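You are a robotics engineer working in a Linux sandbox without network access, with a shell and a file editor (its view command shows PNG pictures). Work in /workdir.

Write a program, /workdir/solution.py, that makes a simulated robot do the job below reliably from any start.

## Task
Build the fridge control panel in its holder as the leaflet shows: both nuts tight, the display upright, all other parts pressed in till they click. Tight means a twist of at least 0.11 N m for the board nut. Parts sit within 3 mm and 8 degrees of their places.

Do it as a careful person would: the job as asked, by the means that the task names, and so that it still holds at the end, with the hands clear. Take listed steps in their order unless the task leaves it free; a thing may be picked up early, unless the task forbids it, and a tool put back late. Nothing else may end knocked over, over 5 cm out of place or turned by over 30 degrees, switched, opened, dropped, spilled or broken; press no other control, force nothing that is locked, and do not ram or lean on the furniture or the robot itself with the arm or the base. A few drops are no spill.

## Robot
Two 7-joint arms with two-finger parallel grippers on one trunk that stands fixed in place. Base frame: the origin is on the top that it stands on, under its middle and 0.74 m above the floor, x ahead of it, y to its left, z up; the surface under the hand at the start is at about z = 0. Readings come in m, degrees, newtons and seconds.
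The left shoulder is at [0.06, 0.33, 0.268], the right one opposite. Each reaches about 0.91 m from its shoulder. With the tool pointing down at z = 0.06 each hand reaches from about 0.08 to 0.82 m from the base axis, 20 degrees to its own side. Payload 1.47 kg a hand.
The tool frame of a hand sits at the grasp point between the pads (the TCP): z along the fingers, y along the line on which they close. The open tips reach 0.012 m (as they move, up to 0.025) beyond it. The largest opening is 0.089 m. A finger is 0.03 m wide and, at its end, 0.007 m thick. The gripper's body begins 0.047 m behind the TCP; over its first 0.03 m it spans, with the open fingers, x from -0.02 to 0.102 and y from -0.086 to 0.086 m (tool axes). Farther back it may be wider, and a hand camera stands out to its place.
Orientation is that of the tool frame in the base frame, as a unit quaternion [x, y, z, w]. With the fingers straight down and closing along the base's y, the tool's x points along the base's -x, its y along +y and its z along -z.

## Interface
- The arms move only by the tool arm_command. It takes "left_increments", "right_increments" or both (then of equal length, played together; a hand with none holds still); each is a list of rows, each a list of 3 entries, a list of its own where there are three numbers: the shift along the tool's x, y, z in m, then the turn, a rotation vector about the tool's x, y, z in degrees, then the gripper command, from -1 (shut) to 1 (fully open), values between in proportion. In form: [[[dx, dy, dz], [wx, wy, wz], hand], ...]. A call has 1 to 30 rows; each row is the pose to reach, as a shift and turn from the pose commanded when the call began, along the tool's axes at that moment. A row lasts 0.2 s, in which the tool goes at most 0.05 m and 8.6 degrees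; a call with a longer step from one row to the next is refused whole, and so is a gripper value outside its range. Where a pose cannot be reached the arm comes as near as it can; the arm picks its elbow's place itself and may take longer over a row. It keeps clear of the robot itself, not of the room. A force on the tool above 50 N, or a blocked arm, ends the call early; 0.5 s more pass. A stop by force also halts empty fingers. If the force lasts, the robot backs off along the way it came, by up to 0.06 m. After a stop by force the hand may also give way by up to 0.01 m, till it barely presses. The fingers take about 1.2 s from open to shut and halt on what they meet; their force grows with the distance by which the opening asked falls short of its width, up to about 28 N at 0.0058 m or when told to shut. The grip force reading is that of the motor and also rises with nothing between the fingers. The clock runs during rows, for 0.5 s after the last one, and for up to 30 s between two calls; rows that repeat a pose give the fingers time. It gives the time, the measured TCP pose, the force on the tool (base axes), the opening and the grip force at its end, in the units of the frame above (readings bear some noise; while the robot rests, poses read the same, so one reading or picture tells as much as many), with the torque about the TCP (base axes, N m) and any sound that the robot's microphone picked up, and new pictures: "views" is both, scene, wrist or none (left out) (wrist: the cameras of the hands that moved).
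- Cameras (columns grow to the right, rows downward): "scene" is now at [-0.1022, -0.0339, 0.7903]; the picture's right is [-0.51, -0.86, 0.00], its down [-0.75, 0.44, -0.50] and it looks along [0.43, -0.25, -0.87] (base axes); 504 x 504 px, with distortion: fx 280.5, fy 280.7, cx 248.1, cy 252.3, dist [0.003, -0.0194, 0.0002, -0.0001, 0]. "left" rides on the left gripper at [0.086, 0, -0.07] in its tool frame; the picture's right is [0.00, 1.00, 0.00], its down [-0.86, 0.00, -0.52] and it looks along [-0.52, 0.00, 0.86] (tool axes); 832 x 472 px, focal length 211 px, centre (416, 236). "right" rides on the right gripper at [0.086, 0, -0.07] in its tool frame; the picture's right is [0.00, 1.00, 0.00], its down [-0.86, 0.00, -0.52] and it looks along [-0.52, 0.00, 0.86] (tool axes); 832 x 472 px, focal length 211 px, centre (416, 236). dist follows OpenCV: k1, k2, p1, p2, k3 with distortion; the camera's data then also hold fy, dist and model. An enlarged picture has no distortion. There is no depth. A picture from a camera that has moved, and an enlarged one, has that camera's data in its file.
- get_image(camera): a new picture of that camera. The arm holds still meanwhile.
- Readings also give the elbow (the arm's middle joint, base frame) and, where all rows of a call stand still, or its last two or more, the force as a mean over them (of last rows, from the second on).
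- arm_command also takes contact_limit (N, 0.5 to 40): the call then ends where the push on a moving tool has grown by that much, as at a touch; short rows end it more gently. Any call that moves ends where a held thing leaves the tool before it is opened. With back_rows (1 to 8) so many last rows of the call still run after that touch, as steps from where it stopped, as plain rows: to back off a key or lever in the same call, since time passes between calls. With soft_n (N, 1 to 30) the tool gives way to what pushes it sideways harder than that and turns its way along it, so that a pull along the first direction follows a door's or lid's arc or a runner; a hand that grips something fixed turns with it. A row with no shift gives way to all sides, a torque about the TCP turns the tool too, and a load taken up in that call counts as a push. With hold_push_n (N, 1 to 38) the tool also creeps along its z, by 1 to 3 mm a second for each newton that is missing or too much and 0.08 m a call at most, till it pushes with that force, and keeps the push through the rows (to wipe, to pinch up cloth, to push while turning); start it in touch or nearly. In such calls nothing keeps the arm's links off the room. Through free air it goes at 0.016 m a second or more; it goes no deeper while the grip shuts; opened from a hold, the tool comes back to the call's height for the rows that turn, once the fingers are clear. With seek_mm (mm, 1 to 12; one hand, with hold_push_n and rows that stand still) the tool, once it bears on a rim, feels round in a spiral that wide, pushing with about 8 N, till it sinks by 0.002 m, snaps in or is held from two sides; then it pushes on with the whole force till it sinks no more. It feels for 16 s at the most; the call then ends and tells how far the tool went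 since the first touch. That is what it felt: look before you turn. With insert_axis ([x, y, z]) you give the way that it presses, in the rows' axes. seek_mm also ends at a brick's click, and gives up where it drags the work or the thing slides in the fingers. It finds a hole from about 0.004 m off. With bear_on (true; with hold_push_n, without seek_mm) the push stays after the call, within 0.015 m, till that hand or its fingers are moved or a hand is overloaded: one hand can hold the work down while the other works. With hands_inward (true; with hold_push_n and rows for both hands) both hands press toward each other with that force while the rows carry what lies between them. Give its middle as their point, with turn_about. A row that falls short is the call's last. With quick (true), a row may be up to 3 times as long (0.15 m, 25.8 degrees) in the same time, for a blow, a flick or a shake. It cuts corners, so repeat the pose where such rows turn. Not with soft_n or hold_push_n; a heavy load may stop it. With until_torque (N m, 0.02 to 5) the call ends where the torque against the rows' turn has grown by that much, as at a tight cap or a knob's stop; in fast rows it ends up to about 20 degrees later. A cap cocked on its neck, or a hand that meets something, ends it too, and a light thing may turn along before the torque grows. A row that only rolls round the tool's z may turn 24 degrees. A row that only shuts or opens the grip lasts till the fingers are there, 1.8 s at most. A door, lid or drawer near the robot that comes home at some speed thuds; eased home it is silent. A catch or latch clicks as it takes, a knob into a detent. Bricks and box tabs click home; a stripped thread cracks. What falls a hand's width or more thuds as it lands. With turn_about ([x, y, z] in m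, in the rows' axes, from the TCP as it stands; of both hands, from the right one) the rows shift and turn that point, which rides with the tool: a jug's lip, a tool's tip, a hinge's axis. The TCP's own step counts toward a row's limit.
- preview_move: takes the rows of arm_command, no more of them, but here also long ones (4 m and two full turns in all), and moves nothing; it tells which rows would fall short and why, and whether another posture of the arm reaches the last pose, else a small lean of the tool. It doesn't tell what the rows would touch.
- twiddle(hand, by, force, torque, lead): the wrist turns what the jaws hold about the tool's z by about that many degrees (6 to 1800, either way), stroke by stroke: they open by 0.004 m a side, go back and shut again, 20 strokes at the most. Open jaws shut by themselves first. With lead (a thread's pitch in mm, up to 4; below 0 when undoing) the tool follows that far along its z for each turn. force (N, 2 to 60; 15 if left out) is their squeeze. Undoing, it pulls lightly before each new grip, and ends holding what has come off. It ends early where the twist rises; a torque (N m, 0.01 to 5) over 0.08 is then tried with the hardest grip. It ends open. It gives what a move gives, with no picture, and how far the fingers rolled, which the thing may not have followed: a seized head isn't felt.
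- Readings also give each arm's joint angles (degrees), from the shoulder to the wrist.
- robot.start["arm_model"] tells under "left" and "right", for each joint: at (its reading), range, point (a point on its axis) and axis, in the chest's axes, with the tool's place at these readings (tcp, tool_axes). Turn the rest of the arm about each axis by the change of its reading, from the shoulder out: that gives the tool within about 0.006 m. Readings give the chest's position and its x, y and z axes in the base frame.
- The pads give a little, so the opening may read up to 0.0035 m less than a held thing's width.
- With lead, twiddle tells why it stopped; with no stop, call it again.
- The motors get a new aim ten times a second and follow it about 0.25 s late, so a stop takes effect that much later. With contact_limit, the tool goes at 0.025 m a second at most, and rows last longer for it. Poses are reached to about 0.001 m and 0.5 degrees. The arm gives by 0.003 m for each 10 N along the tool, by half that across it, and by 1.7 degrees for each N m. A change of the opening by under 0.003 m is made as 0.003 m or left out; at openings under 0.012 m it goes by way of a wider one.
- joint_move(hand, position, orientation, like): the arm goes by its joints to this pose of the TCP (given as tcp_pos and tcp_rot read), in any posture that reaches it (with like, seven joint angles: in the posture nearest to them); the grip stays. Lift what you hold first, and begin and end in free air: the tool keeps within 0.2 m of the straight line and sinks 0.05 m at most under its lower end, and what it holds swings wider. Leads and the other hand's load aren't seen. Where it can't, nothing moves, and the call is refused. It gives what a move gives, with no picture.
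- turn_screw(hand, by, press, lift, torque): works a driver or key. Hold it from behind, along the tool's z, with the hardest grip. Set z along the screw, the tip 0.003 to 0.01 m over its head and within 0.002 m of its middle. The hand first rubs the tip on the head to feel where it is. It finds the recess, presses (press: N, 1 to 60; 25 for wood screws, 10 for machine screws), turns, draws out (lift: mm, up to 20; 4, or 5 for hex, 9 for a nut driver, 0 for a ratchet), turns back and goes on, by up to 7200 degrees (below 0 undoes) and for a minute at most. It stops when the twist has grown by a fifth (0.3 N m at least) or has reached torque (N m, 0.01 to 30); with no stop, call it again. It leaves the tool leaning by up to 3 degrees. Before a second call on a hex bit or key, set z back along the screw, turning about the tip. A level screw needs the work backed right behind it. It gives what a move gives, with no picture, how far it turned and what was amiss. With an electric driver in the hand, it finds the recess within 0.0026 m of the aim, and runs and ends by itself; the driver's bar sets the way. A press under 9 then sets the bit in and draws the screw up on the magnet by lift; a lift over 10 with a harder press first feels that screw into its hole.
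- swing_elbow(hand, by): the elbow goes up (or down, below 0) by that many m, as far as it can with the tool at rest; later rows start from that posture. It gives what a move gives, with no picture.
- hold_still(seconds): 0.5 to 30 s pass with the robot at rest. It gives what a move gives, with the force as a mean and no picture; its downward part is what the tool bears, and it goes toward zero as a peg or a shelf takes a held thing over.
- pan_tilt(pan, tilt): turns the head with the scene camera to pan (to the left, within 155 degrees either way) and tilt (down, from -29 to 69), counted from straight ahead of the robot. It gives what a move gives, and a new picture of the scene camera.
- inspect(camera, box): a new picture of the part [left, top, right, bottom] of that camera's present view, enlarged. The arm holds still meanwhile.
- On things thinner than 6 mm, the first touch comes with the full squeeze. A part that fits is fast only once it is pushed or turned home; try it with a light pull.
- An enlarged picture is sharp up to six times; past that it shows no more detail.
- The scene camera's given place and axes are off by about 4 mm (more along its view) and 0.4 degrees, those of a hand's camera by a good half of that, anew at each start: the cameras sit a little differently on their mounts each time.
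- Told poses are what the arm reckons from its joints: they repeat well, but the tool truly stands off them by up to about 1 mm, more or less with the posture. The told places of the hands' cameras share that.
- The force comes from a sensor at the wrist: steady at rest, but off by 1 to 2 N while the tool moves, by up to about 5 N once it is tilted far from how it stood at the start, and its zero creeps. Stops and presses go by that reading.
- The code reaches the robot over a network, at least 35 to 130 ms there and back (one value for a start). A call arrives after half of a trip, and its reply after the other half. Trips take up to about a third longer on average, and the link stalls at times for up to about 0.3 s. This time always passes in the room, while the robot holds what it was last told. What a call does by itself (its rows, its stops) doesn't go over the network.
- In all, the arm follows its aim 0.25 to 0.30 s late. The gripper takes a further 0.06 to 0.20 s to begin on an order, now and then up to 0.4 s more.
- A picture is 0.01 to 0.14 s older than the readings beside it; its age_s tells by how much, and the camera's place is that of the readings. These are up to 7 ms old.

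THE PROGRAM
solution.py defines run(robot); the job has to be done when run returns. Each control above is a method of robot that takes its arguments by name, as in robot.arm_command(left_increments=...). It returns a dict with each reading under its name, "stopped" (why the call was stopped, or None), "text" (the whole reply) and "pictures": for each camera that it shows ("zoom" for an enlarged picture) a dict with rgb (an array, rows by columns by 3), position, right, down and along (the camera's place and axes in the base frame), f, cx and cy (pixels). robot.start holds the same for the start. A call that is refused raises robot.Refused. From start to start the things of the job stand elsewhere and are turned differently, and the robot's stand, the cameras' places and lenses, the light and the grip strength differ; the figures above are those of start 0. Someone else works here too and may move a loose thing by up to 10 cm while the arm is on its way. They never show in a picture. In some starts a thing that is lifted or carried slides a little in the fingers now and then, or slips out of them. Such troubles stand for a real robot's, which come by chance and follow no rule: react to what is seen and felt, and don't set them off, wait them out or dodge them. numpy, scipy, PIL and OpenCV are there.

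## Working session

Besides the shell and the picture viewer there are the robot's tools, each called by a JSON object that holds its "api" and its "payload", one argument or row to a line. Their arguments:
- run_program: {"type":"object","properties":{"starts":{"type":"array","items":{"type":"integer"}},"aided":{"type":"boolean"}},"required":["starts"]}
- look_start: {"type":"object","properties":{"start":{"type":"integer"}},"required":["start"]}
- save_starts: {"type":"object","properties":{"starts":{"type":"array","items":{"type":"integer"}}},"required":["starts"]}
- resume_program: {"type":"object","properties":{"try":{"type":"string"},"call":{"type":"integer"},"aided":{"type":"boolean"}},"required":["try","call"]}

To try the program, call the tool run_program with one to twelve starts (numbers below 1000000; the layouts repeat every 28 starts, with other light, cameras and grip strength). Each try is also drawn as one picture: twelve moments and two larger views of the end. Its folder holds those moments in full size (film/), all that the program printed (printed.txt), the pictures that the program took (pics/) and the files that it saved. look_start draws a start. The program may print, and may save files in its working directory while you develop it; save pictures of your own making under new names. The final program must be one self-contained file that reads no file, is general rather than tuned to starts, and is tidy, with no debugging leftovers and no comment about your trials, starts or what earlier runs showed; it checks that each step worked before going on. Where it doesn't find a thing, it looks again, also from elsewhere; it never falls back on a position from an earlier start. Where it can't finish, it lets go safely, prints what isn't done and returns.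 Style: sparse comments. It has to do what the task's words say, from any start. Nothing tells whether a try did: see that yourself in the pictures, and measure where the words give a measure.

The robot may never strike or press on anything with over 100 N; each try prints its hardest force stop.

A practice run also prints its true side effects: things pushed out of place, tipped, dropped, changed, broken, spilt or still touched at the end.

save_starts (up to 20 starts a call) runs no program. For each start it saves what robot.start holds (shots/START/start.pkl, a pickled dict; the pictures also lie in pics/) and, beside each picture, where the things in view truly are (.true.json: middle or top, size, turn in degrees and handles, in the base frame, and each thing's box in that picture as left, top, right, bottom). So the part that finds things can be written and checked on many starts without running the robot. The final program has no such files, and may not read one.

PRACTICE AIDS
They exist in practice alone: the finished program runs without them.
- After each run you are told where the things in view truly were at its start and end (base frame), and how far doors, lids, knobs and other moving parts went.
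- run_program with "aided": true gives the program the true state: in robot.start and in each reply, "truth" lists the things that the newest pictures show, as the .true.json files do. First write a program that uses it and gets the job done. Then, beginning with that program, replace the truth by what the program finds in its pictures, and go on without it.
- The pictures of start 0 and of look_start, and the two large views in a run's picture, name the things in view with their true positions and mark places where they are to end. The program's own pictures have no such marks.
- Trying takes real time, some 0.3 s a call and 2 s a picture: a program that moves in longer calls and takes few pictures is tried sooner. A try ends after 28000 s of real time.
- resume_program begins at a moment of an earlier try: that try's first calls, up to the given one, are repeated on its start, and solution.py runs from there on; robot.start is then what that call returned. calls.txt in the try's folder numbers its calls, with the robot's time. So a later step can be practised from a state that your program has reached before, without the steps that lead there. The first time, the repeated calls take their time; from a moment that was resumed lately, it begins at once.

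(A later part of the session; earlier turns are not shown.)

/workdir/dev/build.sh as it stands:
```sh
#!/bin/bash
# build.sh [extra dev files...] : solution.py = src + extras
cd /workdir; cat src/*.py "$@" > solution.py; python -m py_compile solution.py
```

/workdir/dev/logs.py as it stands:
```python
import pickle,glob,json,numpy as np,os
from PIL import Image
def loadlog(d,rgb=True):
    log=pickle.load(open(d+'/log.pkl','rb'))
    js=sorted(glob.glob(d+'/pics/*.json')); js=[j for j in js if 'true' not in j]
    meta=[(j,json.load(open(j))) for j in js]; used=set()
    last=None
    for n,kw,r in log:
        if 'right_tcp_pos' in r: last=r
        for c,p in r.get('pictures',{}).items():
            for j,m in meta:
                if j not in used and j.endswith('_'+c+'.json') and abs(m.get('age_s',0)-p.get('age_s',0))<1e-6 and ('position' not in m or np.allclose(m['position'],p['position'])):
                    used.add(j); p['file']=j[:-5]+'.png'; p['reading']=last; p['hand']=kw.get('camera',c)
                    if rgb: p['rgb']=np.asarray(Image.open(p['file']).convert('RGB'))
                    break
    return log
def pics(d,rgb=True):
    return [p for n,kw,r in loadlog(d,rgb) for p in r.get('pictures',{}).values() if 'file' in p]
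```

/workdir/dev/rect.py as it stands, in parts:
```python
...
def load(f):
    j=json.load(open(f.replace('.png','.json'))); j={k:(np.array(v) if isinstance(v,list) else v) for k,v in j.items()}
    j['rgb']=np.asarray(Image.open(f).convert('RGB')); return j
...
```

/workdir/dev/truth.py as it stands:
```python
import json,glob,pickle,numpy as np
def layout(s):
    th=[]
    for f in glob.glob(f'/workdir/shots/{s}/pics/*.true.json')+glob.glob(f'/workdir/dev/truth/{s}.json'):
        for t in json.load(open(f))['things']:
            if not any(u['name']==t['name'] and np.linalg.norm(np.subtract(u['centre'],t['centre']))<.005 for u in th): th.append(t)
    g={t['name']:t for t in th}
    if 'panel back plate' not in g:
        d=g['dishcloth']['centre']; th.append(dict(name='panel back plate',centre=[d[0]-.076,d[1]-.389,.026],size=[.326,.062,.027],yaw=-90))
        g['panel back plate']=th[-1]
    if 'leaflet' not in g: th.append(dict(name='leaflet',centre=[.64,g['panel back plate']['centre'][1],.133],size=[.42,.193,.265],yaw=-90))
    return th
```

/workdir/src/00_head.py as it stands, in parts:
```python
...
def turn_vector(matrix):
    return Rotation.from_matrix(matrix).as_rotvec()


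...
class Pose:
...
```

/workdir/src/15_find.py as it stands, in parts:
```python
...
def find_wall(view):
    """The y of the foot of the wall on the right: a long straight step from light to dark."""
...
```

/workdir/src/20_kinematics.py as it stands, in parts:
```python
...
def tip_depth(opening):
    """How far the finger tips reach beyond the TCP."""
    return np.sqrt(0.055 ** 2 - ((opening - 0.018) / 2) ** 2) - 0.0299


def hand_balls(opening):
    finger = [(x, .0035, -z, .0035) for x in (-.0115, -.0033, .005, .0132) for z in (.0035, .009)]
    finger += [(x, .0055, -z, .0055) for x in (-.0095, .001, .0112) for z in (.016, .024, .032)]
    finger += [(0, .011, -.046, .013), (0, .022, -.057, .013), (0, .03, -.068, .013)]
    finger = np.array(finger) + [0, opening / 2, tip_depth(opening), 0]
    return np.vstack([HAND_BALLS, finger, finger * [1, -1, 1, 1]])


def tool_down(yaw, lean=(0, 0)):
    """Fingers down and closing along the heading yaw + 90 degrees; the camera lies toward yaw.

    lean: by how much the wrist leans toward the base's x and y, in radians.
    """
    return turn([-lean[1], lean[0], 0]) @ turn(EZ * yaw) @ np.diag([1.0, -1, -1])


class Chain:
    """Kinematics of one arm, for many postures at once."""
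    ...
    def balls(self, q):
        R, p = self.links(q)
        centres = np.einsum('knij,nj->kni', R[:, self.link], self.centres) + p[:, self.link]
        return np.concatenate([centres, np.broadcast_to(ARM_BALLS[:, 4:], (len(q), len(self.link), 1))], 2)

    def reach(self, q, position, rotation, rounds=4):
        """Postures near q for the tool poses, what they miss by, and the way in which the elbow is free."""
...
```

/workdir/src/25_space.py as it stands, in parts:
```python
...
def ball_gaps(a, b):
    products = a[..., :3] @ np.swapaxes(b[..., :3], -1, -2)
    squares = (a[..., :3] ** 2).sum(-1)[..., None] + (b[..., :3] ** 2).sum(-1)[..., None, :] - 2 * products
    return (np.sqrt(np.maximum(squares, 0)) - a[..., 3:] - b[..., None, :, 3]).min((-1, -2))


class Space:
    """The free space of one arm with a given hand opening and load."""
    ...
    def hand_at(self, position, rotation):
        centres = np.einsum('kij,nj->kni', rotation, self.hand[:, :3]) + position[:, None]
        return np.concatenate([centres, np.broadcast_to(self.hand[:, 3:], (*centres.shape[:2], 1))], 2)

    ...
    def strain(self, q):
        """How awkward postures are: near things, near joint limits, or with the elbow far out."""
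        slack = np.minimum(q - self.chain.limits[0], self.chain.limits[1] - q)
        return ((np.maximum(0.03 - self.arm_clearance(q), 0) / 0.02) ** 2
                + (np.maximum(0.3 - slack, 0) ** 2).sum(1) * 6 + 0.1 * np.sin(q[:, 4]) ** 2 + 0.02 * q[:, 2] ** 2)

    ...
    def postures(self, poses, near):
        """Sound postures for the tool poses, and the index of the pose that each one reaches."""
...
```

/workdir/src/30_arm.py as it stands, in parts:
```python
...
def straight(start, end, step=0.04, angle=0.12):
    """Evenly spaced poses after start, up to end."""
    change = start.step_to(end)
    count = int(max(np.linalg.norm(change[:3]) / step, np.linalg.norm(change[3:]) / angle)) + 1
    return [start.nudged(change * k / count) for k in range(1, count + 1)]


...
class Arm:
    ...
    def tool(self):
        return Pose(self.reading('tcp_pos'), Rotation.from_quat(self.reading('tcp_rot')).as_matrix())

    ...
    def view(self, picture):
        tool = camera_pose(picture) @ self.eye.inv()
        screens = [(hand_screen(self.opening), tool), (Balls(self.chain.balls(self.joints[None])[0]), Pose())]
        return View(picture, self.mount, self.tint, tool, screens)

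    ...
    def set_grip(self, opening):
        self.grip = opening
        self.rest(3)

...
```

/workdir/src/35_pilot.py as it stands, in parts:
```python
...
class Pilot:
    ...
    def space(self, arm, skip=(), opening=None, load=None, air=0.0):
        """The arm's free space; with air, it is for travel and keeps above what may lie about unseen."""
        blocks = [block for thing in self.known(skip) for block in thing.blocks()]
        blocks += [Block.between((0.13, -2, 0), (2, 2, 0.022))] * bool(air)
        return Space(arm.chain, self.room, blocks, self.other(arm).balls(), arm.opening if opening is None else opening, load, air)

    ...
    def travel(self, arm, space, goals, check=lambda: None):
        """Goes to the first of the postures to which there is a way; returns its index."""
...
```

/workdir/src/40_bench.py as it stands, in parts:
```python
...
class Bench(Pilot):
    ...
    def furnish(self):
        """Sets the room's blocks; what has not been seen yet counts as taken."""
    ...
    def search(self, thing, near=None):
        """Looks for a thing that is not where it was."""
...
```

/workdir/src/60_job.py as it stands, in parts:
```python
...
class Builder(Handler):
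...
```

```bash
cd /workdir && cat > dev/sc.py <<'EOF'
from common import *
np.set_printoptions(precision=0,suppress=True,linewidth=220)
def parts(ch,q,opening):
    sp=Space(ch,[],[],np.array([[9,9,9,.1]]),opening); q=q[None]
    arm,hand,link=ch.balls(q),sp.hand_at(*ch.tcp(q)),ch.link; body=hand[:,:len(HAND_BALLS)]; fing=hand[:,len(HAND_BALLS):]
    g=lambda a,b:ball_gaps(a,b)[0]*1e3
    return np.array([g(fing,arm[:,link<=1]),g(body,arm[:,link<=1]),g(body[:,8:],arm[:,link<=1]),g(body[:,7:8],arm[:,link<=1]),g(body,arm[:,(link==2)|(link==3)]),g(arm[:,link>=5],arm[:,link<=1]),g(arm[:,link>=5],arm[:,link==2]),g(arm[:,link==4],arm[:,link<=1]),g(body,arm[:,link==4])])
if __name__=='__main__':
  print('fing-base body-base cam-base box-base body-23 wrist-base wrist-2 l4-base body-4')
  for d in sorted(glob.glob('runs/020_*')+glob.glob('runs/019_*')):
    if not os.path.exists(d+'/log.pkl'): continue
    L=loadlog(d,False); ch=Chain(L[0][2],'right'); seen=[]; o=.0887; ok=[]
    for i,(n,kw,r) in enumerate(L):
        if 'refused' in r and n=='joint_move' and kw['hand']=='right':
            q=np.radians(kw['like'])
            if any(np.abs(q-s).max()<.15 for s in seen): continue
            seen.append(q); p,Rm=ch.tcp(q[None]); print(d[5:],i,'REF',p[0]*1e3,'tilt%.0f'%(180-np.degrees(Pose(R=Rm[0]).tilt)),np.degrees(q),parts(ch,q,o))
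        elif 'right_tcp_pos' in r:
            o=r['right_opening']; q=np.radians(r['right_joint angles'])
            if "would meet" in r.get('text',''):
                if any(np.abs(q-s).max()<.05 for s in seen): continue
                seen.append(q); print(d[5:],i,'MEET',np.array(r['right_tcp_pos'])*1e3,np.degrees(q),parts(ch,q,o),r['text'].split('would meet')[1][:50])
            elif n=='joint_move': ok.append(parts(ch,q,o))
    print(d[5:],'min ok',np.min(ok,0))
EOF
python dev/sc.py 2>&1 | cut -c1-230
```

```text
fing-base body-base cam-base box-base body-23 wrist-base wrist-2 l4-base body-4
019_start1 min ok [119.  96.  96. 186.  82.  77.  68. 110. 147.]
019_start11 min ok [ 88.  69.  69. 135.  83.  69.  62. 105. 101.]
019_start2 min ok [ 83.  54.  54. 106.  57.  61.  53.  95. 157.]
019_start20 min ok [ 76.  56.  56. 155.  94.  55.  55.  91. 140.]
019_start25 38 REF [ 193. -316.   79.] tilt3 [ 56. -30. -40. 167. 155. -39. 146.] [ 23.  25. 100.  49. 110.  35.  83. 122. 121.]
019_start25 41 REF [ 193. -316.   79.] tilt3 [ 56. -30. -40. 167. 155. -39. -34.] [ 23.  25.  62.  76. 110.  35.  83. 122. 121.]
019_start25 47 REF [ 193. -316.   79.] tilt3 [ -14.  -20.    9.  165. -170.  -36.   91.] [ 23.  23.  99.  49.  36.  33.  47. 127. 126.]
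019_start25 49 REF [ 193. -316.   79.] tilt3 [ -14.  -20.    9.  165. -170.  -36.  -89.] [ 23.  23.  62.  76.  36.  33.  47. 127. 126.]
019_start25 min ok [ 73.  38.  38. 109.  43.  51.  55. 128. 113.]
019_start6 min ok [ 94.  87. 102.  90.  82.  72.  62. 107. 110.]
020_start1 min ok [100.  86.  96.  86.  83.  78.  69. 111.  90.]
020_start2 min ok [ 69.  54.  54.  95.  57.  78.  78. 116.  38.]
020_start56 67 REF [ 366. -511.  152.] tilt42 [ -3. -31. -19. 168.  91.  -3. -91.] [258. 138. 265. 181. 206.  49.  80. 119. 166.]
020_start56 68 REF [ 394. -506.  168.] tilt45 [  5. -32. -28. 165.  82.  -1. -86.] [278. 160. 285. 203. 232.  61.  87. 126. 167.]
020_start56 69 REF [ 379. -517.  183.] tilt46 [-13. -32.  -7. 165.  97.  -1. -97.] [267. 144. 270. 190. 198.  61.  87. 126. 167.]
020_start56 min ok [ 55.  47. 103.  64. 107.  46.  54. 112. 101.]
020_start59 min ok [121.  81.  81. 148.  55.  60.  58. 100.  76.]
020_start6 min ok [ 94.  68.  82.  89.  83.  32.  45. 103.  57.]
020_start63 45 REF [ 157. -279.   83.] tilt23 [ 150.   40. -106.  162. -155.  -48.  109.] [ 19.  24. 112.  24. 117.  60.  98. 139. 107.]
020_start63 47 REF [ 175. -256.   79.] tilt19 [ 101.   34.  -97.  158. -139.  -58.    6.] [ 23.  54.  82. 105. 124.  95. 109. 151.  90.]
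020_start63 64 REF [ 137. -254.   83.] tilt60 [   8.    5.   25.  152.    4.   83. -164.] [ 18.  60.  60. 129.  52. 151. 111. 161. 174.]
020_start63 106 REF [ 134. -260.   76.] tilt64 [  43.    6.   38.  157.  -19.   82. -154.] [ 11.  31.  31. 110.  52. 125.  77. 140. 175.]
020_start63 108 REF [ 134. -260.   76.] tilt64 [  85.    5.   -3.  157.  -16.   81. -157.] [ 11.  31.  31. 110.  96. 140. 110. 152. 176.]
020_start63 min ok [ 26.  48.  48. 111.  47.  57.  79. 117.  33.]
020_start69 50 REF [ 419. -149.  196.] tilt44 [ 14. -27.  25. 160.  90.   6.  -1.] [277. 178. 283. 232. 184.  76.  76. 136. 174.]
020_start69 51 REF [ 418. -149.  195.] tilt44 [ 27. -26.  11. 162.  82.   3.   5.] [276. 180. 283. 240. 206.  80.  96. 138. 171.]
020_start69 min ok [ 73.  51. 102.  51.  33.  59.  33. 109.  96.]
020_start70 min ok [ 43.  47.  47. 108.  40.  80.  45. 114. 105.]
020_start73 65 MEET [ 206. -300.   44.] [ -17.  -10.   24.  163. -171.  -26.  -90.] [ 36.  39.  86.  85.  40.  37.  38. 127. 139.]  the robot's body; short by 0.004 m and 0.0 degree
020_start73 min ok [ 30.  25.  63.  52.  28.  36.  42. 105.  56.]
020_start75 59 REF [ 462. -444.  192.] tilt47 [ 28. -30. -38. 161.  65.  -6.  11.] [293. 196. 303. 253. 251.  86.  98. 139. 162.]
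020_start75 60 REF [ 453. -453.  196.] tilt46 [ 21. -29. -29. 161.  72.  -7.   6.] [287. 189. 296. 247. 246.  84.  99. 139. 162.]
020_start75 61 REF [ 436. -470.  206.] tilt47 [ 16. -30. -22. 160.  89. -12.  13.] [274. 175. 265. 247. 232.  88. 102. 143. 157.]
020_start75 min ok [37. 32. 96. 32. 82. 24. 50. 95. 99.]
020_start80 390 MEET [ 134. -209.   44.] [  30.  -11.   23.  165. -170.  -26. -103.] [ 27.  32.  89.  71.  34.  29.  31. 123. 140.]  the robot's body; short by 0.004 m and 0.0 degree
020_start80 399 MEET [ 134. -209.   53.] [  48.    4.  -37.  162. -148.  -38.   14.] [ 28.  41.  80.  83.  94.  65.  96. 137. 123.]  the robot's body; short by 0.003 m and 0.0 degree
020_start80 593 REF [ 138. -400.  105.] tilt45 [-13.  16.  10. 148. 163. -61.  -3.] [ 20.  30.  30. 101. 100. 124. 135. 181.  85.]
020_start80 598 REF [ 131. -403.  107.] tilt35 [-13. -38.  -7. 171. -15.  81. -11.] [ 16.  40. 130.  40. 106.  79.  70. 107. 175.]
020_start80 600 REF [ 131. -404.  107.] tilt35 [-58. -40.  33. 170.   8.  80. -27.] [ 17.  44. 140.  44.  61.  69.  52. 103. 176.]
020_start80 608 REF [ 131. -402.  107.] tilt35 [  69.   34.  -90.  154. -167.  -55.  125.] [ 18.  33. 118.  36. 119.  92. 119. 163.  95.]
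020_start80 618 MEET [ 138. -404.  106.] [-58. -30.  46. 165.   3.  80. 153.] [ 20.  31.  31. 114.  54.  85.  45. 112. 176.]  the robot's body; short by 0.019 m and 0.0 degree
020_start80 626 REF [ 131. -402.  107.] tilt35 [ -1. -43. -11. 174. -20.  83. -13.] [ 18.  33. 118.  36. 107.  68.  63.  99. 174.]
020_start80 627 REF [ 131. -402.  107.] tilt35 [-26. -45.  18. 175.  -4.  79. -29.] [ 18.  33. 118.  36.  77.  59.  53.  94. 177.]
020_start80 645 REF [ 137. -398.  105.] tilt45 [  0.  14.   8. 152. 160. -59.  -4.] [ 17.  29.  29.  86. 104. 106. 125. 169.  89.]
020_start80 653 REF [ 141. -399.  104.] tilt53 [ 117.   28. -117.  163.    2.   80.  150.] [ 22.  42.  42. 109. 106. 112.  94. 134. 176.]
020_start80 660 REF [ 143. -394.  102.] tilt61 [  3.  32.   9. 143. 159. -67.   3.] [ 23.  43.  47.  96.  97. 151. 149. 196.  73.]
020_start80 662 REF [ 143. -394.  102.] tilt61 [-10.  34.  24. 144. 154. -70.  11.] [ 23.  43.  47.  96.  90. 147. 136. 188.  68.]
020_start80 670 REF [ 145. -398.  102.] tilt61 [  50.   56.  -60.  139. -165.  -69.  -51.] [ 24.  56.  56. 112. 119. 170. 160. 196.  71.]
020_start80 671 REF [ 140. -396.  104.] tilt53 [  68.   50.  -70.  147. -165.  -61.  -56.] [ 23.  37.  37.  92. 128. 129. 138. 185.  85.]
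020_start80 711 REF [ 152. -381.  109.] tilt41 [-50. -32.  39. 165.   7.  81.  87.] [ 19.  50. 109.  91.  62.  87.  55. 115. 175.]
020_start80 712 REF [ 138. -400.  105.] tilt45 [-35. -30.  32. 168.  -4.  79. 155.] [ 20.  30.  30. 101.  79.  81.  58. 108. 177.]
020_start80 718 REF [ 169. -328.   74.] tilt56 [ 40.   2. -44. 155.   4.  79.  96.] [ 20.  71. 113. 122. 179. 149. 117. 160. 177.]
020_start80 722 REF [ 155. -367.  106.] tilt65 [ 79.  14. -75. 153.  -2.  88. 124.] [ 15.  65. 102. 110. 183. 159. 123. 167. 170.]
020_start80 774 REF [ 172. -340.   77.] tilt55 [ 69.   8. -81. 154.  10.  80. 132.] [ 25.  72.  72. 134. 177. 149. 118. 161. 176.]
020_start80 964 REF [ 166. -357.  105.] tilt65 [  51.   53.  -50.  133. -167.  -75.  -52.] [ 25.  76.  79. 124. 116. 195. 173. 196.  60.]
020_start80 min ok [19. 21. 30. 44. 26. 37. 41. 91. 36.]
020_start82 44 REF [ 164. -283.   77.] tilt64 [  66.    3.    8.  160.  -22.   80. -160.] [ 23.  25.  25. 105.  94. 129. 102. 143. 176.]
020_start82 46 REF [ 164. -283.   77.] tilt64 [ 102.    3.  -28.  160.  -21.   79. -162.] [ 23.  25.  25. 105. 120. 129. 102. 143. 177.]
020_start82 52 REF [ 164. -283.   77.] tilt64 [ 74.  40.   4. 140. 157. -65.  29.] [ 23.  25.  25. 105. 101. 155. 156. 195.  78.]
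020_start82 62 REF [ 164. -283.   77.] tilt64 [ -78.   -3.  152.  160.  -21.   79. -162.] [ 23.  25.  25. 105.  33. 118.  85. 135. 177.]
020_start82 96 REF [ 164. -283.   77.] tilt64 [ -7. -69. 103. 159.  32.  86. 142.] [ 23.  25.  25. 105.  22.  84.  26. 123. 172.]
020_start82 316 REF [ 142. -263.   78.] tilt63 [ -65.   -6.  141.  156.  -12.   81. -132.] [ 18.  45.  45. 121.  81. 127.  78. 142. 176.]
020_start82 min ok [ 21.  34.  34.  89.  27.  72.  23. 120.  41.]
```

```bash
cd /workdir && cat > dev/e22.py <<'EOF'


def run(robot):
    import pickle
    B=Builder(robot); arm=B.right; out=[]
    B.wall=find_wall(arm.view(arm.first)); B.furnish(); B.room=B.room[:3]; B.use(arm)
    base=arm.chain.shoulder*[1,1,0]; rng=np.random.default_rng(0)
    for flipped in (0,1):
      for az in (0,50):
        d=np.array([np.cos(np.radians(az)),np.sin(np.radians(az)),0])
        sp=B.space(arm); q,_=sp.postures([Pose(base+d*.28+EZ*.09,tool_down(np.pi+np.radians(az)))],arm.joints)
        q=q[(np.abs(q[:,4])>1.6)==bool(flipped)]
        if not len(q): print('none',flipped,az); continue
        B.travel(arm,sp,q[np.argsort(sp.strain(q))])
        for opening in (0.028,FULL_OPENING):
          arm.set_grip(opening)
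          for n in range(26 if opening<.05 else 8):
            lean=np.radians(rng.choice([0,0,20,35,50,61])); la=np.radians(az+rng.uniform(-50,50)); hd=np.pi+np.radians(az+rng.uniform(-160,160))
            R=tool_down(hd,(lean*np.cos(la),lean*np.sin(la))); z=rng.choice([.03,.03,.07,.11])
            poses=straight(arm.tool,Pose(base+d*.22+EZ*z,R),1,.8)
            poses+=[Pose(base+d*r+EZ*z,R) for r in np.arange(.214,.07,-.006)]
            steps=[arm.tool.inv()@p for p in poses[:30]]
            rows=[[s.p.tolist(),np.degrees(turn_vector(s.R)).tolist(),float(2*opening/FULL_OPENING-1)] for s in steps]
            try: r=robot.preview_move(right_increments=rows)
            except robot.Refused as e: print('ref',e); continue
            if len(out)<2: print({k:v for k,v in r.items() if k!='pictures'})
            out.append((flipped,opening,arm.joints,[(p.p,p.R) for p in poses[:30]],r['text']))
    pickle.dump(out,open('pv.pkl','wb'))
EOF
dev/build.sh dev/e22.py && cp solution.py /tmp/e22sol.py
```

```text
(no output)
```

{"api": "run_program", "payload": {
  "starts": [80]
}}

```text
start 80: the program ran to its end; ended at 57 s after 157 calls; force stops 0; side effects: none; picture: runs/022_start80/film.png
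truly, at the start (base frame, m): circuit board middle [0.12, -0.109, 0.015], turned 178.0 degrees; board nut middle [0.305, 0.064, 0.006], turned -24.0 degrees; board nut middle [0.268, -0.386, 0.006], turned 116.0 degrees; fuse middle [0.398, -0.044, 0.015], turned -104.0 degrees; relay middle [0.134, -0.209, 0.009], turned 147.0 degrees; buzzer middle [0.399, -0.209, 0.009], turned -25.0 degrees; number display middle [0.382, -0.428, 0.009], turned -41.0 degrees; panel cover middle [0.475, -0.096, 0.017], turned -93.0 degrees; orange key cap middle [0.196, -0.355, 0.008], turned -126.0 degrees; blue key cap middle [0.128, -0.403, 0.008], turned 9.0 degrees; green key cap middle [0.222, -0.409, 0.008], turned 28.0 degrees; fuse rest middle [0.399, -0.044, 0.007], turned -104.0 degrees; leaflet middle [0.641, -0.146, 0.133], turned -93.0 degrees; panel back plate middle [0.315, -0.165, 0.026], turned -90.0 degrees; board rest middle [0.221, -0.136, 0.006], turned -88.0 degrees; dishcloth middle [0.391, 0.224, 0.016], its own corners [[0.37, 0.206, 0.001], [0.388, 0.119, 0.009], [0.335, 0.232, 0.035], [0.481, 0.317, 0.001]], 32% lying open
truly, at the end (base frame, m): circuit board middle [0.049, -0.093, 0.013], turned 177.0 degrees; board nut middle [0.305, 0.064, 0.006], turned -24.0 degrees; board nut middle [0.268, -0.386, 0.006], turned 116.0 degrees; fuse middle [0.398, -0.044, 0.015], turned -104.0 degrees; relay middle [0.134, -0.209, 0.009], turned 147.0 degrees; buzzer middle [0.399, -0.209, 0.009], turned -25.0 degrees; number display middle [0.382, -0.428, 0.009], turned -41.0 degrees; panel cover middle [0.475, -0.096, 0.017], turned -93.0 degrees; board rest middle [0.221, -0.136, 0.006], turned -88.0 degrees; panel back plate middle [0.315, -0.165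, 0.026], turned -90.0 degrees; fuse rest middle [0.399, -0.044, 0.007], turned -104.0 degrees; dishcloth middle [0.391, 0.224, 0.016], its own corners [[0.37, 0.206, 0.001], [0.388, 0.119, 0.009], [0.335, 0.232, 0.035], [0.481, 0.317, 0.001]], 32% lying open; scouring block middle [0.265, 0.346, 0.039], turned 0.0 degrees; mist bottle middle [0.265, 0.417, 0.056], turned -90.0 degrees; leaflet middle [0.641, -0.146, 0.133], turned -93.0 degrees; drip cup middle [0.265, 0.488, 0.022], turned -90.0 degrees
{'stopped': None, 'text': 'right hand would fall short: row 2, 3, 4, 5, 6, 7, 8, 9, 10, 11, 12, 13, 14, 15, 16, 17, 18, 19, 20, 21, 22, 23, 24, 25, 26, 27, 28 (row 2: joint 2, 7 at its end (1 is at the shoulder); short by 0.004 m and 11.0 degrees; no clear posture reaches the last pose from here)', 'right hand would fall short': 'row 2, 3, 4, 5, 6, 7, 8, 9, 10, 11, 12, 13, 14, 15, 16, 17, 18, 19, 20, 21, 22, 23, 24, 25, 26, 27, 28 (row 2: joint 2, 7 at its end (1 is at the shoulder); short by 0.004 m and 11.0 degrees; no clear posture reaches the last pose from here)'}
{'stopped': None, 'text': "right hand would fall short: row 8, 11, 12, 13, 14, 15, 16, 17, 18, 19, 20, 21, 22, 23, 24, 25, 26, 27 (row 8: the arm would meet the robot's body; short by 0.005 m and 0.0 degrees; no clear posture reaches the last pose from here)", 'right hand would fall short': "row 8, 11, 12, 13, 14, 15, 16, 17, 18, 19, 20, 21, 22, 23, 24, 25, 26, 27 (row 8: the arm would meet the robot's body; short by 0.005 m and 0.0 degrees; no clear posture reaches the last pose from here)"}
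```

```bash
cd /workdir && cat > dev/sc2.py <<'EOF'
from sc import *
import re
out=pickle.load(open('runs/022_start80/pv.pkl','rb')); st=pickle.load(open('shots/24/start.pkl','rb')); ch=Chain(st,'right')
rows=[]
for fl,o,q,poses,text in out:
    m=re.search(r'row ([\d, ]+) \(row (\d+): ([^;]*);',text)
    if not m: continue
    short=[int(x) for x in m.group(1).split(',')]; why=m.group(3)
    if 'meet' not in why: continue
    k=short[0]; qs=[]
    p0,R0=(v[0] for v in ch.tcp(q[None])); cur=Pose(p0,R0); q=q[None]
    for p,R in poses[:k]:
        for s in straight(cur,Pose(p,R),.02,.15): q,miss,_=ch.reach(q,s.p[None],s.R[None])
        cur=Pose(p,R); qs.append(q[0])
    if k<2: continue
    a,b=parts(ch,qs[-2],o),parts(ch,qs[-1],o); rows.append((fl,o,qs[-2],qs[-1],cur,short))
    print(fl,'o%.0f'%(o*1e3),'r%.0f z%.0f'%(np.linalg.norm((cur.p-ch.shoulder)[:2])*1e3,cur.p[2]*1e3),'t%.0f'%(180-np.degrees(cur.tilt)),short[:3],'miss%.0f'%(miss[0]*1e3),b,why[18:])
pickle.dump([(r[0],r[1],r[2],r[3]) for r in rows],open('/tmp/pvq.pkl','wb'))
EOF
echo "fing-base body-base cam-base box-base body-23 wrist-base wrist-2 l4-base body-4"; python dev/sc2.py | cut -c1-150
```

```text
fing-base body-base cam-base box-base body-23 wrist-base wrist-2 l4-base body-4
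0 o28 r190 z30 t0 [8, 11, 12] miss49 [123. 108. 198. 114. 117.  26.  37.  78. 186.]  the robot's body
0 o28 r106 z70 t35 [20, 21, 22] miss0 [ 19.   4.   4. 117.  38.  51.  20.  93. 181.]  the robot's body
0 o28 r118 z110 t20 [19, 20, 21] miss0 [ 26.  35.  81.  67.  55.  40.  50.  88. 176.]  the robot's body
0 o28 r100 z30 t61 [22, 23, 24] miss2 [  6.  42.  42. 115.  59. 118.  56. 142. 180.]  the robot's body
0 o28 r250 z60 t0 [2, 3, 4] miss151 [152. 109. 126. 187.  69.  29. -14. 103. 157.]  the robot's body
0 o28 r202 z30 t0 [5, 6, 7] miss6 [107.  84.  84. 158. 100.  12.  20.  70. 186.]  the robot's body
0 o28 r100 z110 t50 [22, 23, 24] miss0 [ 16.  54.  54. 116.  52. 103.  48. 126. 172.]  the robot's body
0 o28 r124 z70 t35 [18, 19, 20] miss0 [ 34.  67.  85. 123.  38.  74.  27. 127.  75.]  the robot's body
0 o28 r106 z30 t20 [23, 24, 25] miss58 [ 56.  64. 144.  68.  77.  20.  24.  71. 187.]  the robot's body
0 o28 r148 z30 t35 [14, 15, 16] miss5 [ 53.  88. 100. 144.  76.  86.  38. 138.  75.]  the robot's body
0 o28 r112 z70 t50 [20, 21, 22] miss0 [ 23.  45.  45. 128.  19.  98.  31. 131. 170.]  the robot's body
0 o28 r166 z110 t0 [10, 11, 12] miss11 [ 84.  42.  42. 116.  61.  21.  32.  74. 182.]  the robot's body
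0 o28 r190 z30 t0 [8, 11, 12] miss42 [105. 102. 159. 140. 108.  18.  32.  74. 187.]  the robot's body
0 o28 r250 z60 t0 [2, 3, 4] miss129 [152. 110. 125. 188.  70.  28. -14. 103. 167.]  the robot's body
0 o28 r100 z30 t50 [22, 23, 24] miss0 [  7.  21.  21. 112.  79. 106.  84. 129. 185.]  the robot's body
0 o28 r112 z70 t35 [20, 21, 22] miss0 [ 23.  54.  69. 110.  79.  71.  57. 106. 182.]  the robot's body
0 o28 r220 z30 t61 [2, 3, 4] miss56 [125. 156. 156. 229. 129. 214. 117. 193. 104.]  the robot's body
0 o28 r106 z30 t35 [23, 24, 25] miss0 [ 14.  49. 135.  63.  93.  59.  40.  95. 187.]  the robot's body
0 o28 r196 z30 t20 [5, 6, 7] miss0 [112.  57.  57. 181.  84.  46.   3.  92. 189.]  the robot's body
0 o28 r190 z30 t0 [9, 12, 13] miss52 [143. 103. 213. 103. 123.  28.  41.  79. 186.]  the robot's body
0 o89 r118 z110 t35 [19, 20, 21] miss0 [ 18.  59. 108.  96.  67.  92.  70. 120. 176.]  the robot's body
0 o89 r136 z30 t20 [17, 18, 19] miss0 [ 20.  54. 114.  96.  90.  32.  35.  80. 188.]  the robot's body
0 o89 r190 z30 t0 [7, 10, 11] miss37 [ 81.  99. 122. 154. 102.  14.  26.  71. 187.]  the robot's body
0 o89 r112 z110 t61 [21, 22, 23] miss0 [ 17.  72. 103. 119.  88. 149. 114. 160. 169.]  the robot's body
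0 o89 r130 z30 t20 [18, 19, 20] miss21 [ 34.  59. 137.  76.  82.  19.  20.  69. 189.]  the robot's body
0 o28 r240 z103 t42 [2, 3, 4] miss49 [155. 136. 136. 207.  87. 154.  77. 178. 121.]  the robot's body
0 o28 r106 z70 t20 [23, 24, 25] miss4 [ 22.  38. 127.  38.  64.  27.  37.  78. 182.]  the robot's body
0 o28 r100 z30 t50 [22, 23, 24] miss0 [  7.  43.  43. 112.  88. 105.  52. 123. 184.]  the robot's body
0 o28 r250 z60 t0 [2, 3, 4] miss123 [153. 110. 125. 188.  71.  29. -13. 103. 169.]  the robot's body
0 o28 r100 z30 t35 [24, 25, 26] miss0 [  8.  49. 135.  49.  93.  62.  55.  98. 187.]  the robot's body
0 o28 r94 z30 t50 [23, 24, 25] miss0 [  4.  30.  30. 111.  98. 118.  90. 134. 184.]  the robot's body
0 o28 r220 z110 t50 [2, 3, 4] miss22 [133. 157. 172. 209.  84. 222. 120. 195.  66.]  the robot's body
0 o28 r94 z110 t50 [23, 24, 25] miss0 [ 16.  32.  32. 118.  45. 105.  62. 128. 171.]  the robot's body
0 o28 r240 z77 t0 [2, 3, 4] miss144 [144.  97. 111. 171.  56.  27. -13. 102. 136.]  the robot's body
0 o28 r94 z110 t35 [24, 25, 26] miss0 [ 10.  36. 112.  60.  53.  77.  66. 109. 174.]  the robot's body
0 o28 r100 z110 t35 [23, 24, 25] miss0 [ 16.  41. 122.  48.  52.  75.  73. 110. 175.]  the robot's body
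0 o28 r172 z30 t20 [9, 10, 11] miss0 [ 81.  51.  51. 162.  66.  40.   9.  94. 187.]  the robot's body
0 o28 r190 z30 t0 [7, 10, 11] miss41 [105. 102. 155. 142. 108.  18.  32.  74. 187.]  the robot's body
0 o28 r190 z30 t0 [8, 11, 12] miss46 [113. 106. 185. 124. 114.  23.  35.  76. 187.]  the robot's body
0 o28 r220 z110 t35 [2, 3, 4] miss27 [132. 118. 118. 198.  73. 162.  78. 179. 134.]  the robot's body
0 o28 r240 z103 t25 [2, 3, 4] miss52 [149. 140. 140. 198.  79. 148.  77. 176.  96.]  the robot's body
0 o28 r166 z110 t0 [11, 12, 13] miss13 [ 76.  57.  65. 110.  65.  23.  34.  75. 182.]  the robot's body
0 o28 r100 z110 t35 [22, 23, 24] miss0 [ 18.  35.  66.  88.  50.  56.  35.  94. 175.]  the robot's body
0 o89 r240 z103 t26 [2, 3, 4] miss62 [121. 148. 152. 195.  71. 155.  84. 181.  67.]  the robot's body
0 o89 r240 z77 t0 [2, 3, 4] miss125 [128.  98. 110. 172.  58.  27. -13. 101. 148.]  the robot's body
0 o89 r82 z30 t50 [25, 26] miss1 [ -6.   1.   1.  93.  49.  58.   1.  99. 185.]  the robot's body
0 o89 r88 z70 t50 [24, 25, 26] miss0 [ 19.  23.  23. 106.  68.  90.  59. 118. 179.]  the robot's body
0 o89 r112 z70 t50 [22, 23, 24] miss0 [ 23.  69. 146.  71. 107. 116.  98. 139. 180.]  the robot's body
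0 o89 r220 z110 t50 [2, 3, 4] miss19 [130. 159. 159. 214.  88. 215. 114. 195.  91.]  the robot's body
0 o89 r240 z50 t36 [2, 3, 4] miss102 [136. 168. 168. 228. 104. 156.  82. 184.  91.]  the robot's body
1 o28 r112 z70 t35 [22, 23, 24] miss5 [ 25.  62. 150.  66. 137. 134. 143. 190.  99.]  the robot's body
1 o28 r142 z30 t0 [15, 16, 17] miss73 [ 46.  43.  48.  96.  93.  43.  90. 130. 144.]  the robot's body
1 o28 r118 z30 t0 [21, 22, 23] miss0 [ 28.  11. 105.  11. 113.  14.  45.  80. 106.]  the robot's body
1 o28 r112 z70 t50 [20, 21, 22] miss0 [ 23.  36.  36. 122. 100. 163. 149. 195.  63.]  the robot's body
1 o28 r100 z110 t61 [24, 25, 26] miss0 [ 19.  74. 135.  97. 134. 190. 170. 195.  61.]  the robot's body
1 o28 r118 z110 t0 [20, 21, 22] miss0 [ 19.   9.  93.  26.  80.  29.  68. 105.  78.]  the robot's body
1 o28 r106 z30 t35 [22, 23, 24] miss3 [ 14.  37. 119.  54. 128. 117. 132. 177. 110.]  the robot's body
1 o28 r112 z70 t50 [21, 22, 23] miss0 [ 24.  70. 135. 105. 137. 180. 155. 195.  47.]  the robot's body
1 o28 r124 z70 t0 [18, 19, 20] miss4 [ 22.  17.  48.  71.  32.  23.  39. 120. 129.]  the robot's body
1 o28 r142 z30 t0 [16, 17, 18] miss72 [ 39.  43.  70.  87.  92.  43.  89. 130. 144.]  the robot's body
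1 o28 r142 z30 t0 [16, 17, 18] miss0 [ 30.  36.  97.  65. 136.  38.  65. 102. 124.]  the robot's body
1 o28 r100 z110 t50 [24, 25, 26] miss3 [ 18.  70. 143.  73. 126. 163. 156. 195.  73.]  the robot's body
1 o28 r118 z30 t35 [20, 21, 22] miss0 [ 26.  43. 102.  87. 158. 126. 141. 187. 115.]  the robot's body
1 o28 r106 z30 t35 [21, 22, 23] miss0 [ 12.  13.  13. 108. 138. 125. 137. 183. 109.]  the robot's body
1 o28 r112 z70 t50 [22, 23, 24] miss0 [ 24.  65. 138.  75. 129. 163. 142. 189.  42.]  the robot's body
1 o28 r100 z110 t35 [22, 23, 24] miss0 [ 14.  46.  52. 103.  99. 120. 128. 172.  72.]  the robot's body
1 o28 r100 z110 t50 [22, 23, 24] miss0 [ 17.  32.  32. 121.  86. 155. 151. 195.  70.]  the robot's body
1 o28 r124 z30 t0 [19, 20, 21] miss0 [ 28.  20. 107.  22. 118.  20.  49.  85. 109.]  the robot's body
1 o28 r112 z70 t50 [21, 22, 23] miss0 [ 24.  63. 122. 106. 155. 172. 164. 195.  84.]  the robot's body
1 o28 r112 z30 t50 [21, 22, 23] miss0 [ 18.  59. 109. 105. 156. 173. 157. 195.  61.]  the robot's body
1 o28 r142 z30 t20 [14, 15, 16] miss0 [ 54.  17.  17. 134. 147. 117. 128. 173. 117.]  the robot's body
1 o28 r100 z30 t35 [24, 25, 26] miss0 [ 11.  46. 137.  46. 124. 126. 117. 160.  51.]  the robot's body
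1 o28 r112 z70 t20 [21, 22, 23] miss0 [ 25.  34. 116.  47. 109.  76.  93. 133.  81.]  the robot's body
1 o28 r106 z70 t20 [23, 24, 25] miss2 [ 22.  29. 125.  29. 129.  71. 109. 151. 116.]  the robot's body
1 o28 r118 z110 t0 [21, 22, 23] miss0 [ 41.   4. 110.   4.  24.  28.  44. 125. 112.]  the robot's body
1 o28 r100 z110 t35 [22, 23, 24] miss5 [ 16.  42.  88.  91. 127. 122. 136. 182.  87.]  the robot's body
1 o89 r118 z110 t35 [20, 21, 22] miss2 [ 19.  62. 141.  85. 136. 140. 146. 193.  85.]  the robot's body
1 o89 r154 z70 t0 [13, 14, 15] miss34 [ 23.  48.  88.  95.  66.  56.  74. 140. 131.]  the robot's body
1 o89 r118 z70 t35 [19, 20, 21] miss0 [ 24.  20.  20. 120. 102. 125. 129. 174.  84.]  the robot's body
1 o89 r94 z30 t61 [23, 24, 25] miss0 [ 18.  57.  57. 114. 115. 185. 175. 195.  61.]  the robot's body
1 o89 r124 z30 t35 [19, 20, 21] miss0 [ 19.  64. 144.  87. 143. 150. 135. 181.  64.]  the robot's body
1 o89 r148 z110 t0 [15, 16, 17] miss5 [ 17.  36. 108.  59.  47.  55.  65. 142. 116.]  the robot's body
1 o89 r94 z110 t35 [25, 26, 27] miss0 [ 15.  44. 134.  44. 100. 115. 114. 157.  44.]  the robot's body
1 o89 r154 z70 t0 [14, 15, 16] miss33 [ 19.  48. 111.  82.  66.  56.  74. 139. 131.]  the robot's body
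1 o28 r100 z70 t50 [24, 25, 26] miss0 [ 18.  64. 145.  68. 150. 159. 157. 195.  87.]  the robot's body
1 o28 r136 z30 t0 [15, 16, 17] miss0 [ 48.   8.   8.  95. 128.  33.  78. 116. 141.]  the robot's body
1 o28 r88 z110 t50 [24, 25, 26] miss0 [  8.  40.  40. 111. 118. 151. 148. 195.  71.]  the robot's body
1 o28 r100 z30 t50 [22, 23, 24] miss0 [  7.  51.  90. 103. 156. 165. 156. 195.  71.]  the robot's body
1 o28 r94 z30 t61 [23, 24, 25] miss0 [  1.  37.  37. 108. 131. 173. 175. 195.  78.]  the robot's body
1 o28 r112 z30 t0 [21, 22, 23] miss0 [ 17.   8.  95.  11. 109.   9.  45.  80. 114.]  the robot's body
1 o28 r124 z70 t0 [19, 20, 21] miss0 [ 19.  17.  89.  46. 106.  24.  64. 101. 105.]  the robot's body
1 o28 r106 z70 t61 [21, 22, 23] miss0 [ 18.  75.  94. 123. 104. 196. 172. 195.  51.]  the robot's body
1 o28 r106 z110 t35 [20, 21, 22] miss0 [ 26.   7.   7. 117.  98. 120. 132. 178.  84.]  the robot's body
1 o28 r100 z30 t35 [23, 24, 25] miss0 [  7.  36. 119.  51. 133. 118. 133. 178. 109.]  the robot's body
1 o28 r124 z110 t0 [18, 19, 20] miss0 [ 17.  15.  74.  54.  93.  35.  76. 114.  92.]  the robot's body
1 o28 r106 z70 t50 [21, 22, 23] miss0 [ 17.  49.  83. 100. 142. 151. 147. 195.  78.]  the robot's body
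1 o28 r112 z70 t20 [19, 20, 21] miss32 [ 29.   3.   3. 107. 114.  84. 116. 159. 114.]  the robot's body
1 o28 r160 z30 t0 [11, 12, 13] miss90 [ 89.   6.   6. 131. 136.  62. 102. 143. 143.]  the robot's body
1 o28 r100 z30 t35 [24, 25, 26] miss0 [ 10.  31. 117.  49. 152. 107. 131. 176. 118.]  the robot's body
1 o28 r124 z30 t0 [18, 19, 20] miss42 [ 31.  23.  23.  80.  58.  23.  52. 118. 145.]  the robot's body
1 o28 r106 z30 t61 [21, 22, 23] miss0 [ 13.  69. 102. 120. 176. 194. 181. 195.  70.]  the robot's body
1 o28 r106 z110 t20 [21, 22, 23] miss0 [ 19.  28.  77.  73. 105.  81. 105. 146.  82.]  the robot's body
1 o28 r88 z110 t61 [24, 25, 26] miss0 [ 10.  46.  46. 116.  73. 178. 161. 195.  57.]  the robot's body
1 o28 r94 z30 t61 [25, 26, 27] miss0 [  7.  56. 135.  67. 157. 168. 163. 195.  54.]  the robot's body
1 o28 r106 z30 t61 [21, 22, 23] miss0 [ 14.  76.  76. 124. 118. 197. 179. 195.  57.]  the robot's body
1 o28 r106 z30 t61 [21, 22, 23] miss0 [ 13.  69.  76. 118. 158. 191. 182. 195.  75.]  the robot's body
1 o28 r112 z70 t0 [20, 21, 22] miss0 [ 22.   6.  12.  69.  94.  12.  66. 102. 117.]  the robot's body
1 o28 r100 z70 t35 [24, 25, 26] miss0 [ 14.  51. 139.  54. 115. 122. 118. 161.  55.]  the robot's body
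1 o28 r130 z30 t0 [18, 19, 20] miss0 [ 21.  26.  96.  45. 126.  27.  59.  96. 125.]  the robot's body
1 o89 r100 z110 t20 [21, 22, 23] miss0 [ 17.  12.  12.  85. 108.  71. 105. 146.  94.]  the robot's body
1 o89 r124 z30 t0 [18, 19, 20] miss42 [ 25.  15.  15.  82.  58.  23.  52. 118. 145.]  the robot's body
1 o89 r106 z110 t35 [21, 22, 23] miss10 [  9.  51.  53. 107. 129. 122. 136. 182.  89.]  the robot's body
1 o89 r118 z110 t20 [20, 21, 22] miss0 [  8.  39. 112.  63. 107.  87. 106. 148.  78.]  the robot's body
1 o89 r118 z70 t35 [18, 19, 20] miss0 [ 30.  10.  10. 122.  99. 125. 130. 175.  87.]  the robot's body
1 o89 r112 z30 t61 [22, 23, 24] miss1 [ 18.  73. 133.  95. 161. 194. 183. 195.  77.]  the robot's body
1 o89 r124 z30 t61 [18, 19, 20] miss0 [ 17.  70.  79. 121. 109. 188. 172. 195.  48.]  the robot's body
1 o89 r112 z110 t35 [21, 22, 23] miss0 [ 11.  52. 126.  79. 130. 129. 139. 185.  86.]  the robot's body
```

```bash
cd /workdir && cat > dev/sc3.py <<'EOF'
from sc import *
D=pickle.load(open('/tmp/pvq.pkl','rb')); st=pickle.load(open('shots/24/start.pkl','rb')); ch=Chain(st,'right')
res=[]
for fl,o,qa,qb in D:
    pa,pb=parts(ch,qa,o),parts(ch,qb,o)
    if pb[0]>40 or np.delete(pb,[0]).min()<32: continue
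    out=[]
    for q in (qa,qb):
        T=Pose(*(v[0] for v in ch.tcp(q[None])))
        hb=hand_balls(o)[len(HAND_BALLS):]; P=T(hb[:,:3]); r=np.linalg.norm((P-ch.shoulder)[:,:2],axis=1)-hb[:,3]; k=r.argmin()
        out.append((r[k]*1e3,P[k,2]*1e3,k%23,np.degrees(np.arctan2(*(P[k]-ch.shoulder)[1::-1]))))
    res.append((out[1][1],o*1e3,out[0][0],out[1][0],out[1][2],out[1][3],180-np.degrees(T.tilt)))
for r in sorted(res): print('z%.0f o%.0f ok%.0f no%.0f ball%d az%.0f t%.0f'%r,end=' | ')
EOF
python dev/sc3.py
```

```text
z22 o28 ok82 no76 ball0 az6 t35 | z23 o28 ok75 no69 ball0 az54 t35 | z23 o28 ok75 no69 ball0 az44 t35 | z23 o28 ok78 no72 ball20 az11 t35 | z23 o28 ok86 no80 ball3 az4 t50 | z24 o28 ok73 no67 ball6 az4 t61 | z25 o28 ok80 no74 ball0 az-5 t35 | z27 o28 ok67 no61 ball6 az53 t61 | z29 o28 ok72 no66 ball3 az52 t50 | z29 o28 ok72 no66 ball6 az52 t50 | z35 o28 ok79 no73 ball6 az48 t61 | z36 o28 ok79 no73 ball6 az49 t61 | z37 o28 ok80 no74 ball3 az45 t61 | z38 o28 ok75 no69 ball20 az63 t61 | z42 o89 ok83 no77 ball3 az38 t61 | z43 o89 ok83 no77 ball0 az28 t61 | z48 o89 ok84 no78 ball20 az11 t35 | z51 o89 ok83 no77 ball3 az-29 t61 | z63 o89 ok85 no79 ball0 az26 t50 | z64 o28 ok88 no82 ball0 az-5 t35 | z64 o28 ok79 no73 ball6 az53 t50 | z64 o28 ok76 no70 ball20 az57 t35 | z64 o28 ok85 no79 ball6 az2 t35 | z64 o28 ok85 no79 ball3 az1 t50 | z65 o28 ok85 no79 ball20 az-1 t50 | z65 o28 ok86 no80 ball0 az3 t50 | z72 o28 ok86 no80 ball20 az-4 t50 | z72 o28 ok80 no74 ball0 az37 t50 | z73 o28 ok92 no86 ball16 az3 t0 | z76 o28 ok102 no95 ball19 az20 t5 | z78 o28 ok80 no74 ball3 az52 t61 | z85 o28 ok90 no84 ball19 az11 t35 | z103 o28 ok75 no69 ball0 az56 t35 | z103 o28 ok75 no69 ball6 az-5 t35 | z104 o28 ok69 no63 ball0 az57 t35 | z105 o28 ok73 no67 ball3 az3 t35 | z107 o28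 ok68 no62 ball6 az65 t61 | z108 o89 ok78 no72 ball19 az-0 t20 | z109 o28 ok76 no70 ball0 az-7 t50 | z112 o28 ok72 no66 ball6 az-1 t50 | z112 o28 ok63 no57 ball6 az60 t50 | z118 o28 ok74 no68 ball0 az-2 t61 | z118 o28 ok83 no77 ball16 az18 t20 | z120 o89 ok70 no65 ball20 az30 t35 | z123 o89 ok65 no59 ball6 az68 t34 | z126 o89 ok76 no70 ball19 az2 t3 | z127 o89 ok82 no74 ball19 az18 t3 | z128 o89 ok69 no63 ball0 az47 t35 | z130 o89 ok77 no71 ball0 az-7 t35 | z131 o89 ok76 no70 ball6 az-5 t35 | z140 o89 ok75 no69 ball6 az-5 t61 | z160 o28 ok76 no71 ball19 az70 t35 | z164 o28 ok81 no75 ball19 az0 t20 | z166 o89 ok70 no65 ball19 az-10 t1 | z180 o89 ok63 no58 ball16 az74 t20 | 
```

```bash
cd /workdir; cat > /tmp/l1.py <<'EOF'
import sys; sys.path.insert(0,'/workdir/dev')
from common import *
from truth import layout
for s in range(28):
    T=layout(s); o=[]; hy=[t for t in T if t['name']=='panel back plate'][0]['centre'][1]
    for t in T:
        d=np.array(t['centre'][:2])-[.06,-.33]; r=np.linalg.norm(d)
        if r<.17 and 'rest' not in t['name']: o.append('%s r%.0f az%.0f'%(t['name'],r*1e3,np.degrees(np.arctan2(d[1],d[0]))))
    if o: print(s,'wall%.3f'%(hy-.35),'; '.join(o))
st=pickle.load(open('shots/24/start.pkl','rb')); print(np.array(st['arm_model']['right']['point'])[:2],np.array(st['arm_model']['right']['axis'])[:2])
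EOF
python /tmp/l1.py
cat > dev/e23.py <<'EOF'


def run(robot):
    import pickle,re
    B=Builder(robot); out=[]
    B.wall=find_wall(B.right.view(B.right.first)); B.furnish(); B.room=B.room[:3]; B.use(B.right)
    base=B.right.chain.shoulder*[1,1,0]
    def probe(arm,az,z,lean,via):
        d=np.array([np.cos(np.radians(az)),np.sin(np.radians(az)),0])
        R=tool_down(np.pi+np.radians(az),np.radians(lean)*d[:2])
        corner=lambda r:Pose(base+d*r+EZ*z-R@(.0167,0,tip_depth(.022)),R)
        poses=via(corner(.16))+[corner(r) for r in np.arange(.1,.049,-.0025)]
        steps=[arm.tool.inv()@p for p in poses[:30]]
        rows=[[s.p.tolist(),np.degrees(turn_vector(s.R)).tolist(),float(2*.022/FULL_OPENING-1)] for s in steps]
        t=robot.preview_move(**{arm.side+'_increments':rows})['text']
        m=re.search(r'\(row (\d+): ([^;]*);',t)
        if not m: return 'none'
        k=int(m.group(1))-1-(len(poses)-21)
        return ('%.0f'%(100-2.5*k) if k>=0 else 'early')+('' if 'meet' in m.group(2) else '?')
    arm=B.right; sp=B.space(arm); q,_=sp.postures([Pose(base+(.3,0,.12),tool_down(np.pi))],arm.joints); q=q[np.abs(q[:,4])<1.6]
    B.travel(arm,sp,q[np.argsort(sp.strain(q))]); arm.set_grip(.022)
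    for az in range(-90,121,15):
        def via(end):
            mid=[Pose(base+(.3*np.cos(a),.3*np.sin(a),.12),tool_down(np.pi+a)) for a in np.radians(az)*np.array([.33,.67,1])]
            return mid+straight(mid[-1],end,1,.3)
        print('right az',az,[probe(arm,az,z,50,via) for z in (.012,.025,.05,.075,.1,.13)])
    B.room=[B.room[0]]; B.use(B.left); arm=B.left; sp=B.space(arm); q,_=sp.postures([Pose((.3,-.05,.15),tool_down(np.pi/2+2.5))],arm.joints); q=q[np.abs(q[:,4])<1.6]
    B.travel(arm,sp,q[np.argsort(sp.strain(q))]); arm.set_grip(.022)
    for az in (30,45,60,75,90):
        print('left az',az,[probe(arm,az,z,50,lambda end:straight(arm.tool,end,1,.3)) for z in (.012,.025,.05,.075,.1)])
EOF
dev/build.sh dev/e23.py
```

```text
0 wall-0.615 number display r132 az70; blue key cap r86 az47
2 wall-0.565 green key cap r161 az56
3 wall-0.515 board nut r110 az6
5 wall-0.615 relay r143 az-39
7 wall-0.565 circuit board r111 az27; board nut r154 az75
8 wall-0.615 orange key cap r112 az17
9 wall-0.715 number display r120 az36
10 wall-0.515 blue key cap r138 az-25
11 wall-0.515 blue key cap r113 az-2
12 wall-0.515 board nut r157 az-24
13 wall-0.515 circuit board r169 az38; green key cap r161 az-34
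14 wall-0.515 board nut r137 az49; orange key cap r155 az-33; blue key cap r77 az65
15 wall-0.715 circuit board r167 az38; board nut r158 az74
16 wall-0.565 board nut r117 az37
17 wall-0.515 board nut r148 az12; number display r107 az70
19 wall-0.715 buzzer r122 az-27
21 wall-0.565 number display r162 az74
22 wall-0.515 number display r144 az-2
23 wall-0.515 blue key cap r123 az-15; green key cap r111 az74
24 wall-0.515 relay r142 az59; orange key cap r138 az-10
25 wall-0.715 circuit board r137 az9
26 wall-0.515 circuit board r111 az14
27 wall-0.515 board nut r154 az17; green key cap r161 az-27
[[ 0.06 -0.33  0.  ]
 [ 0.06 -0.33  0.  ]] [[0.     0.     1.    ]
 [0.7762 0.6305 0.    ]]
```

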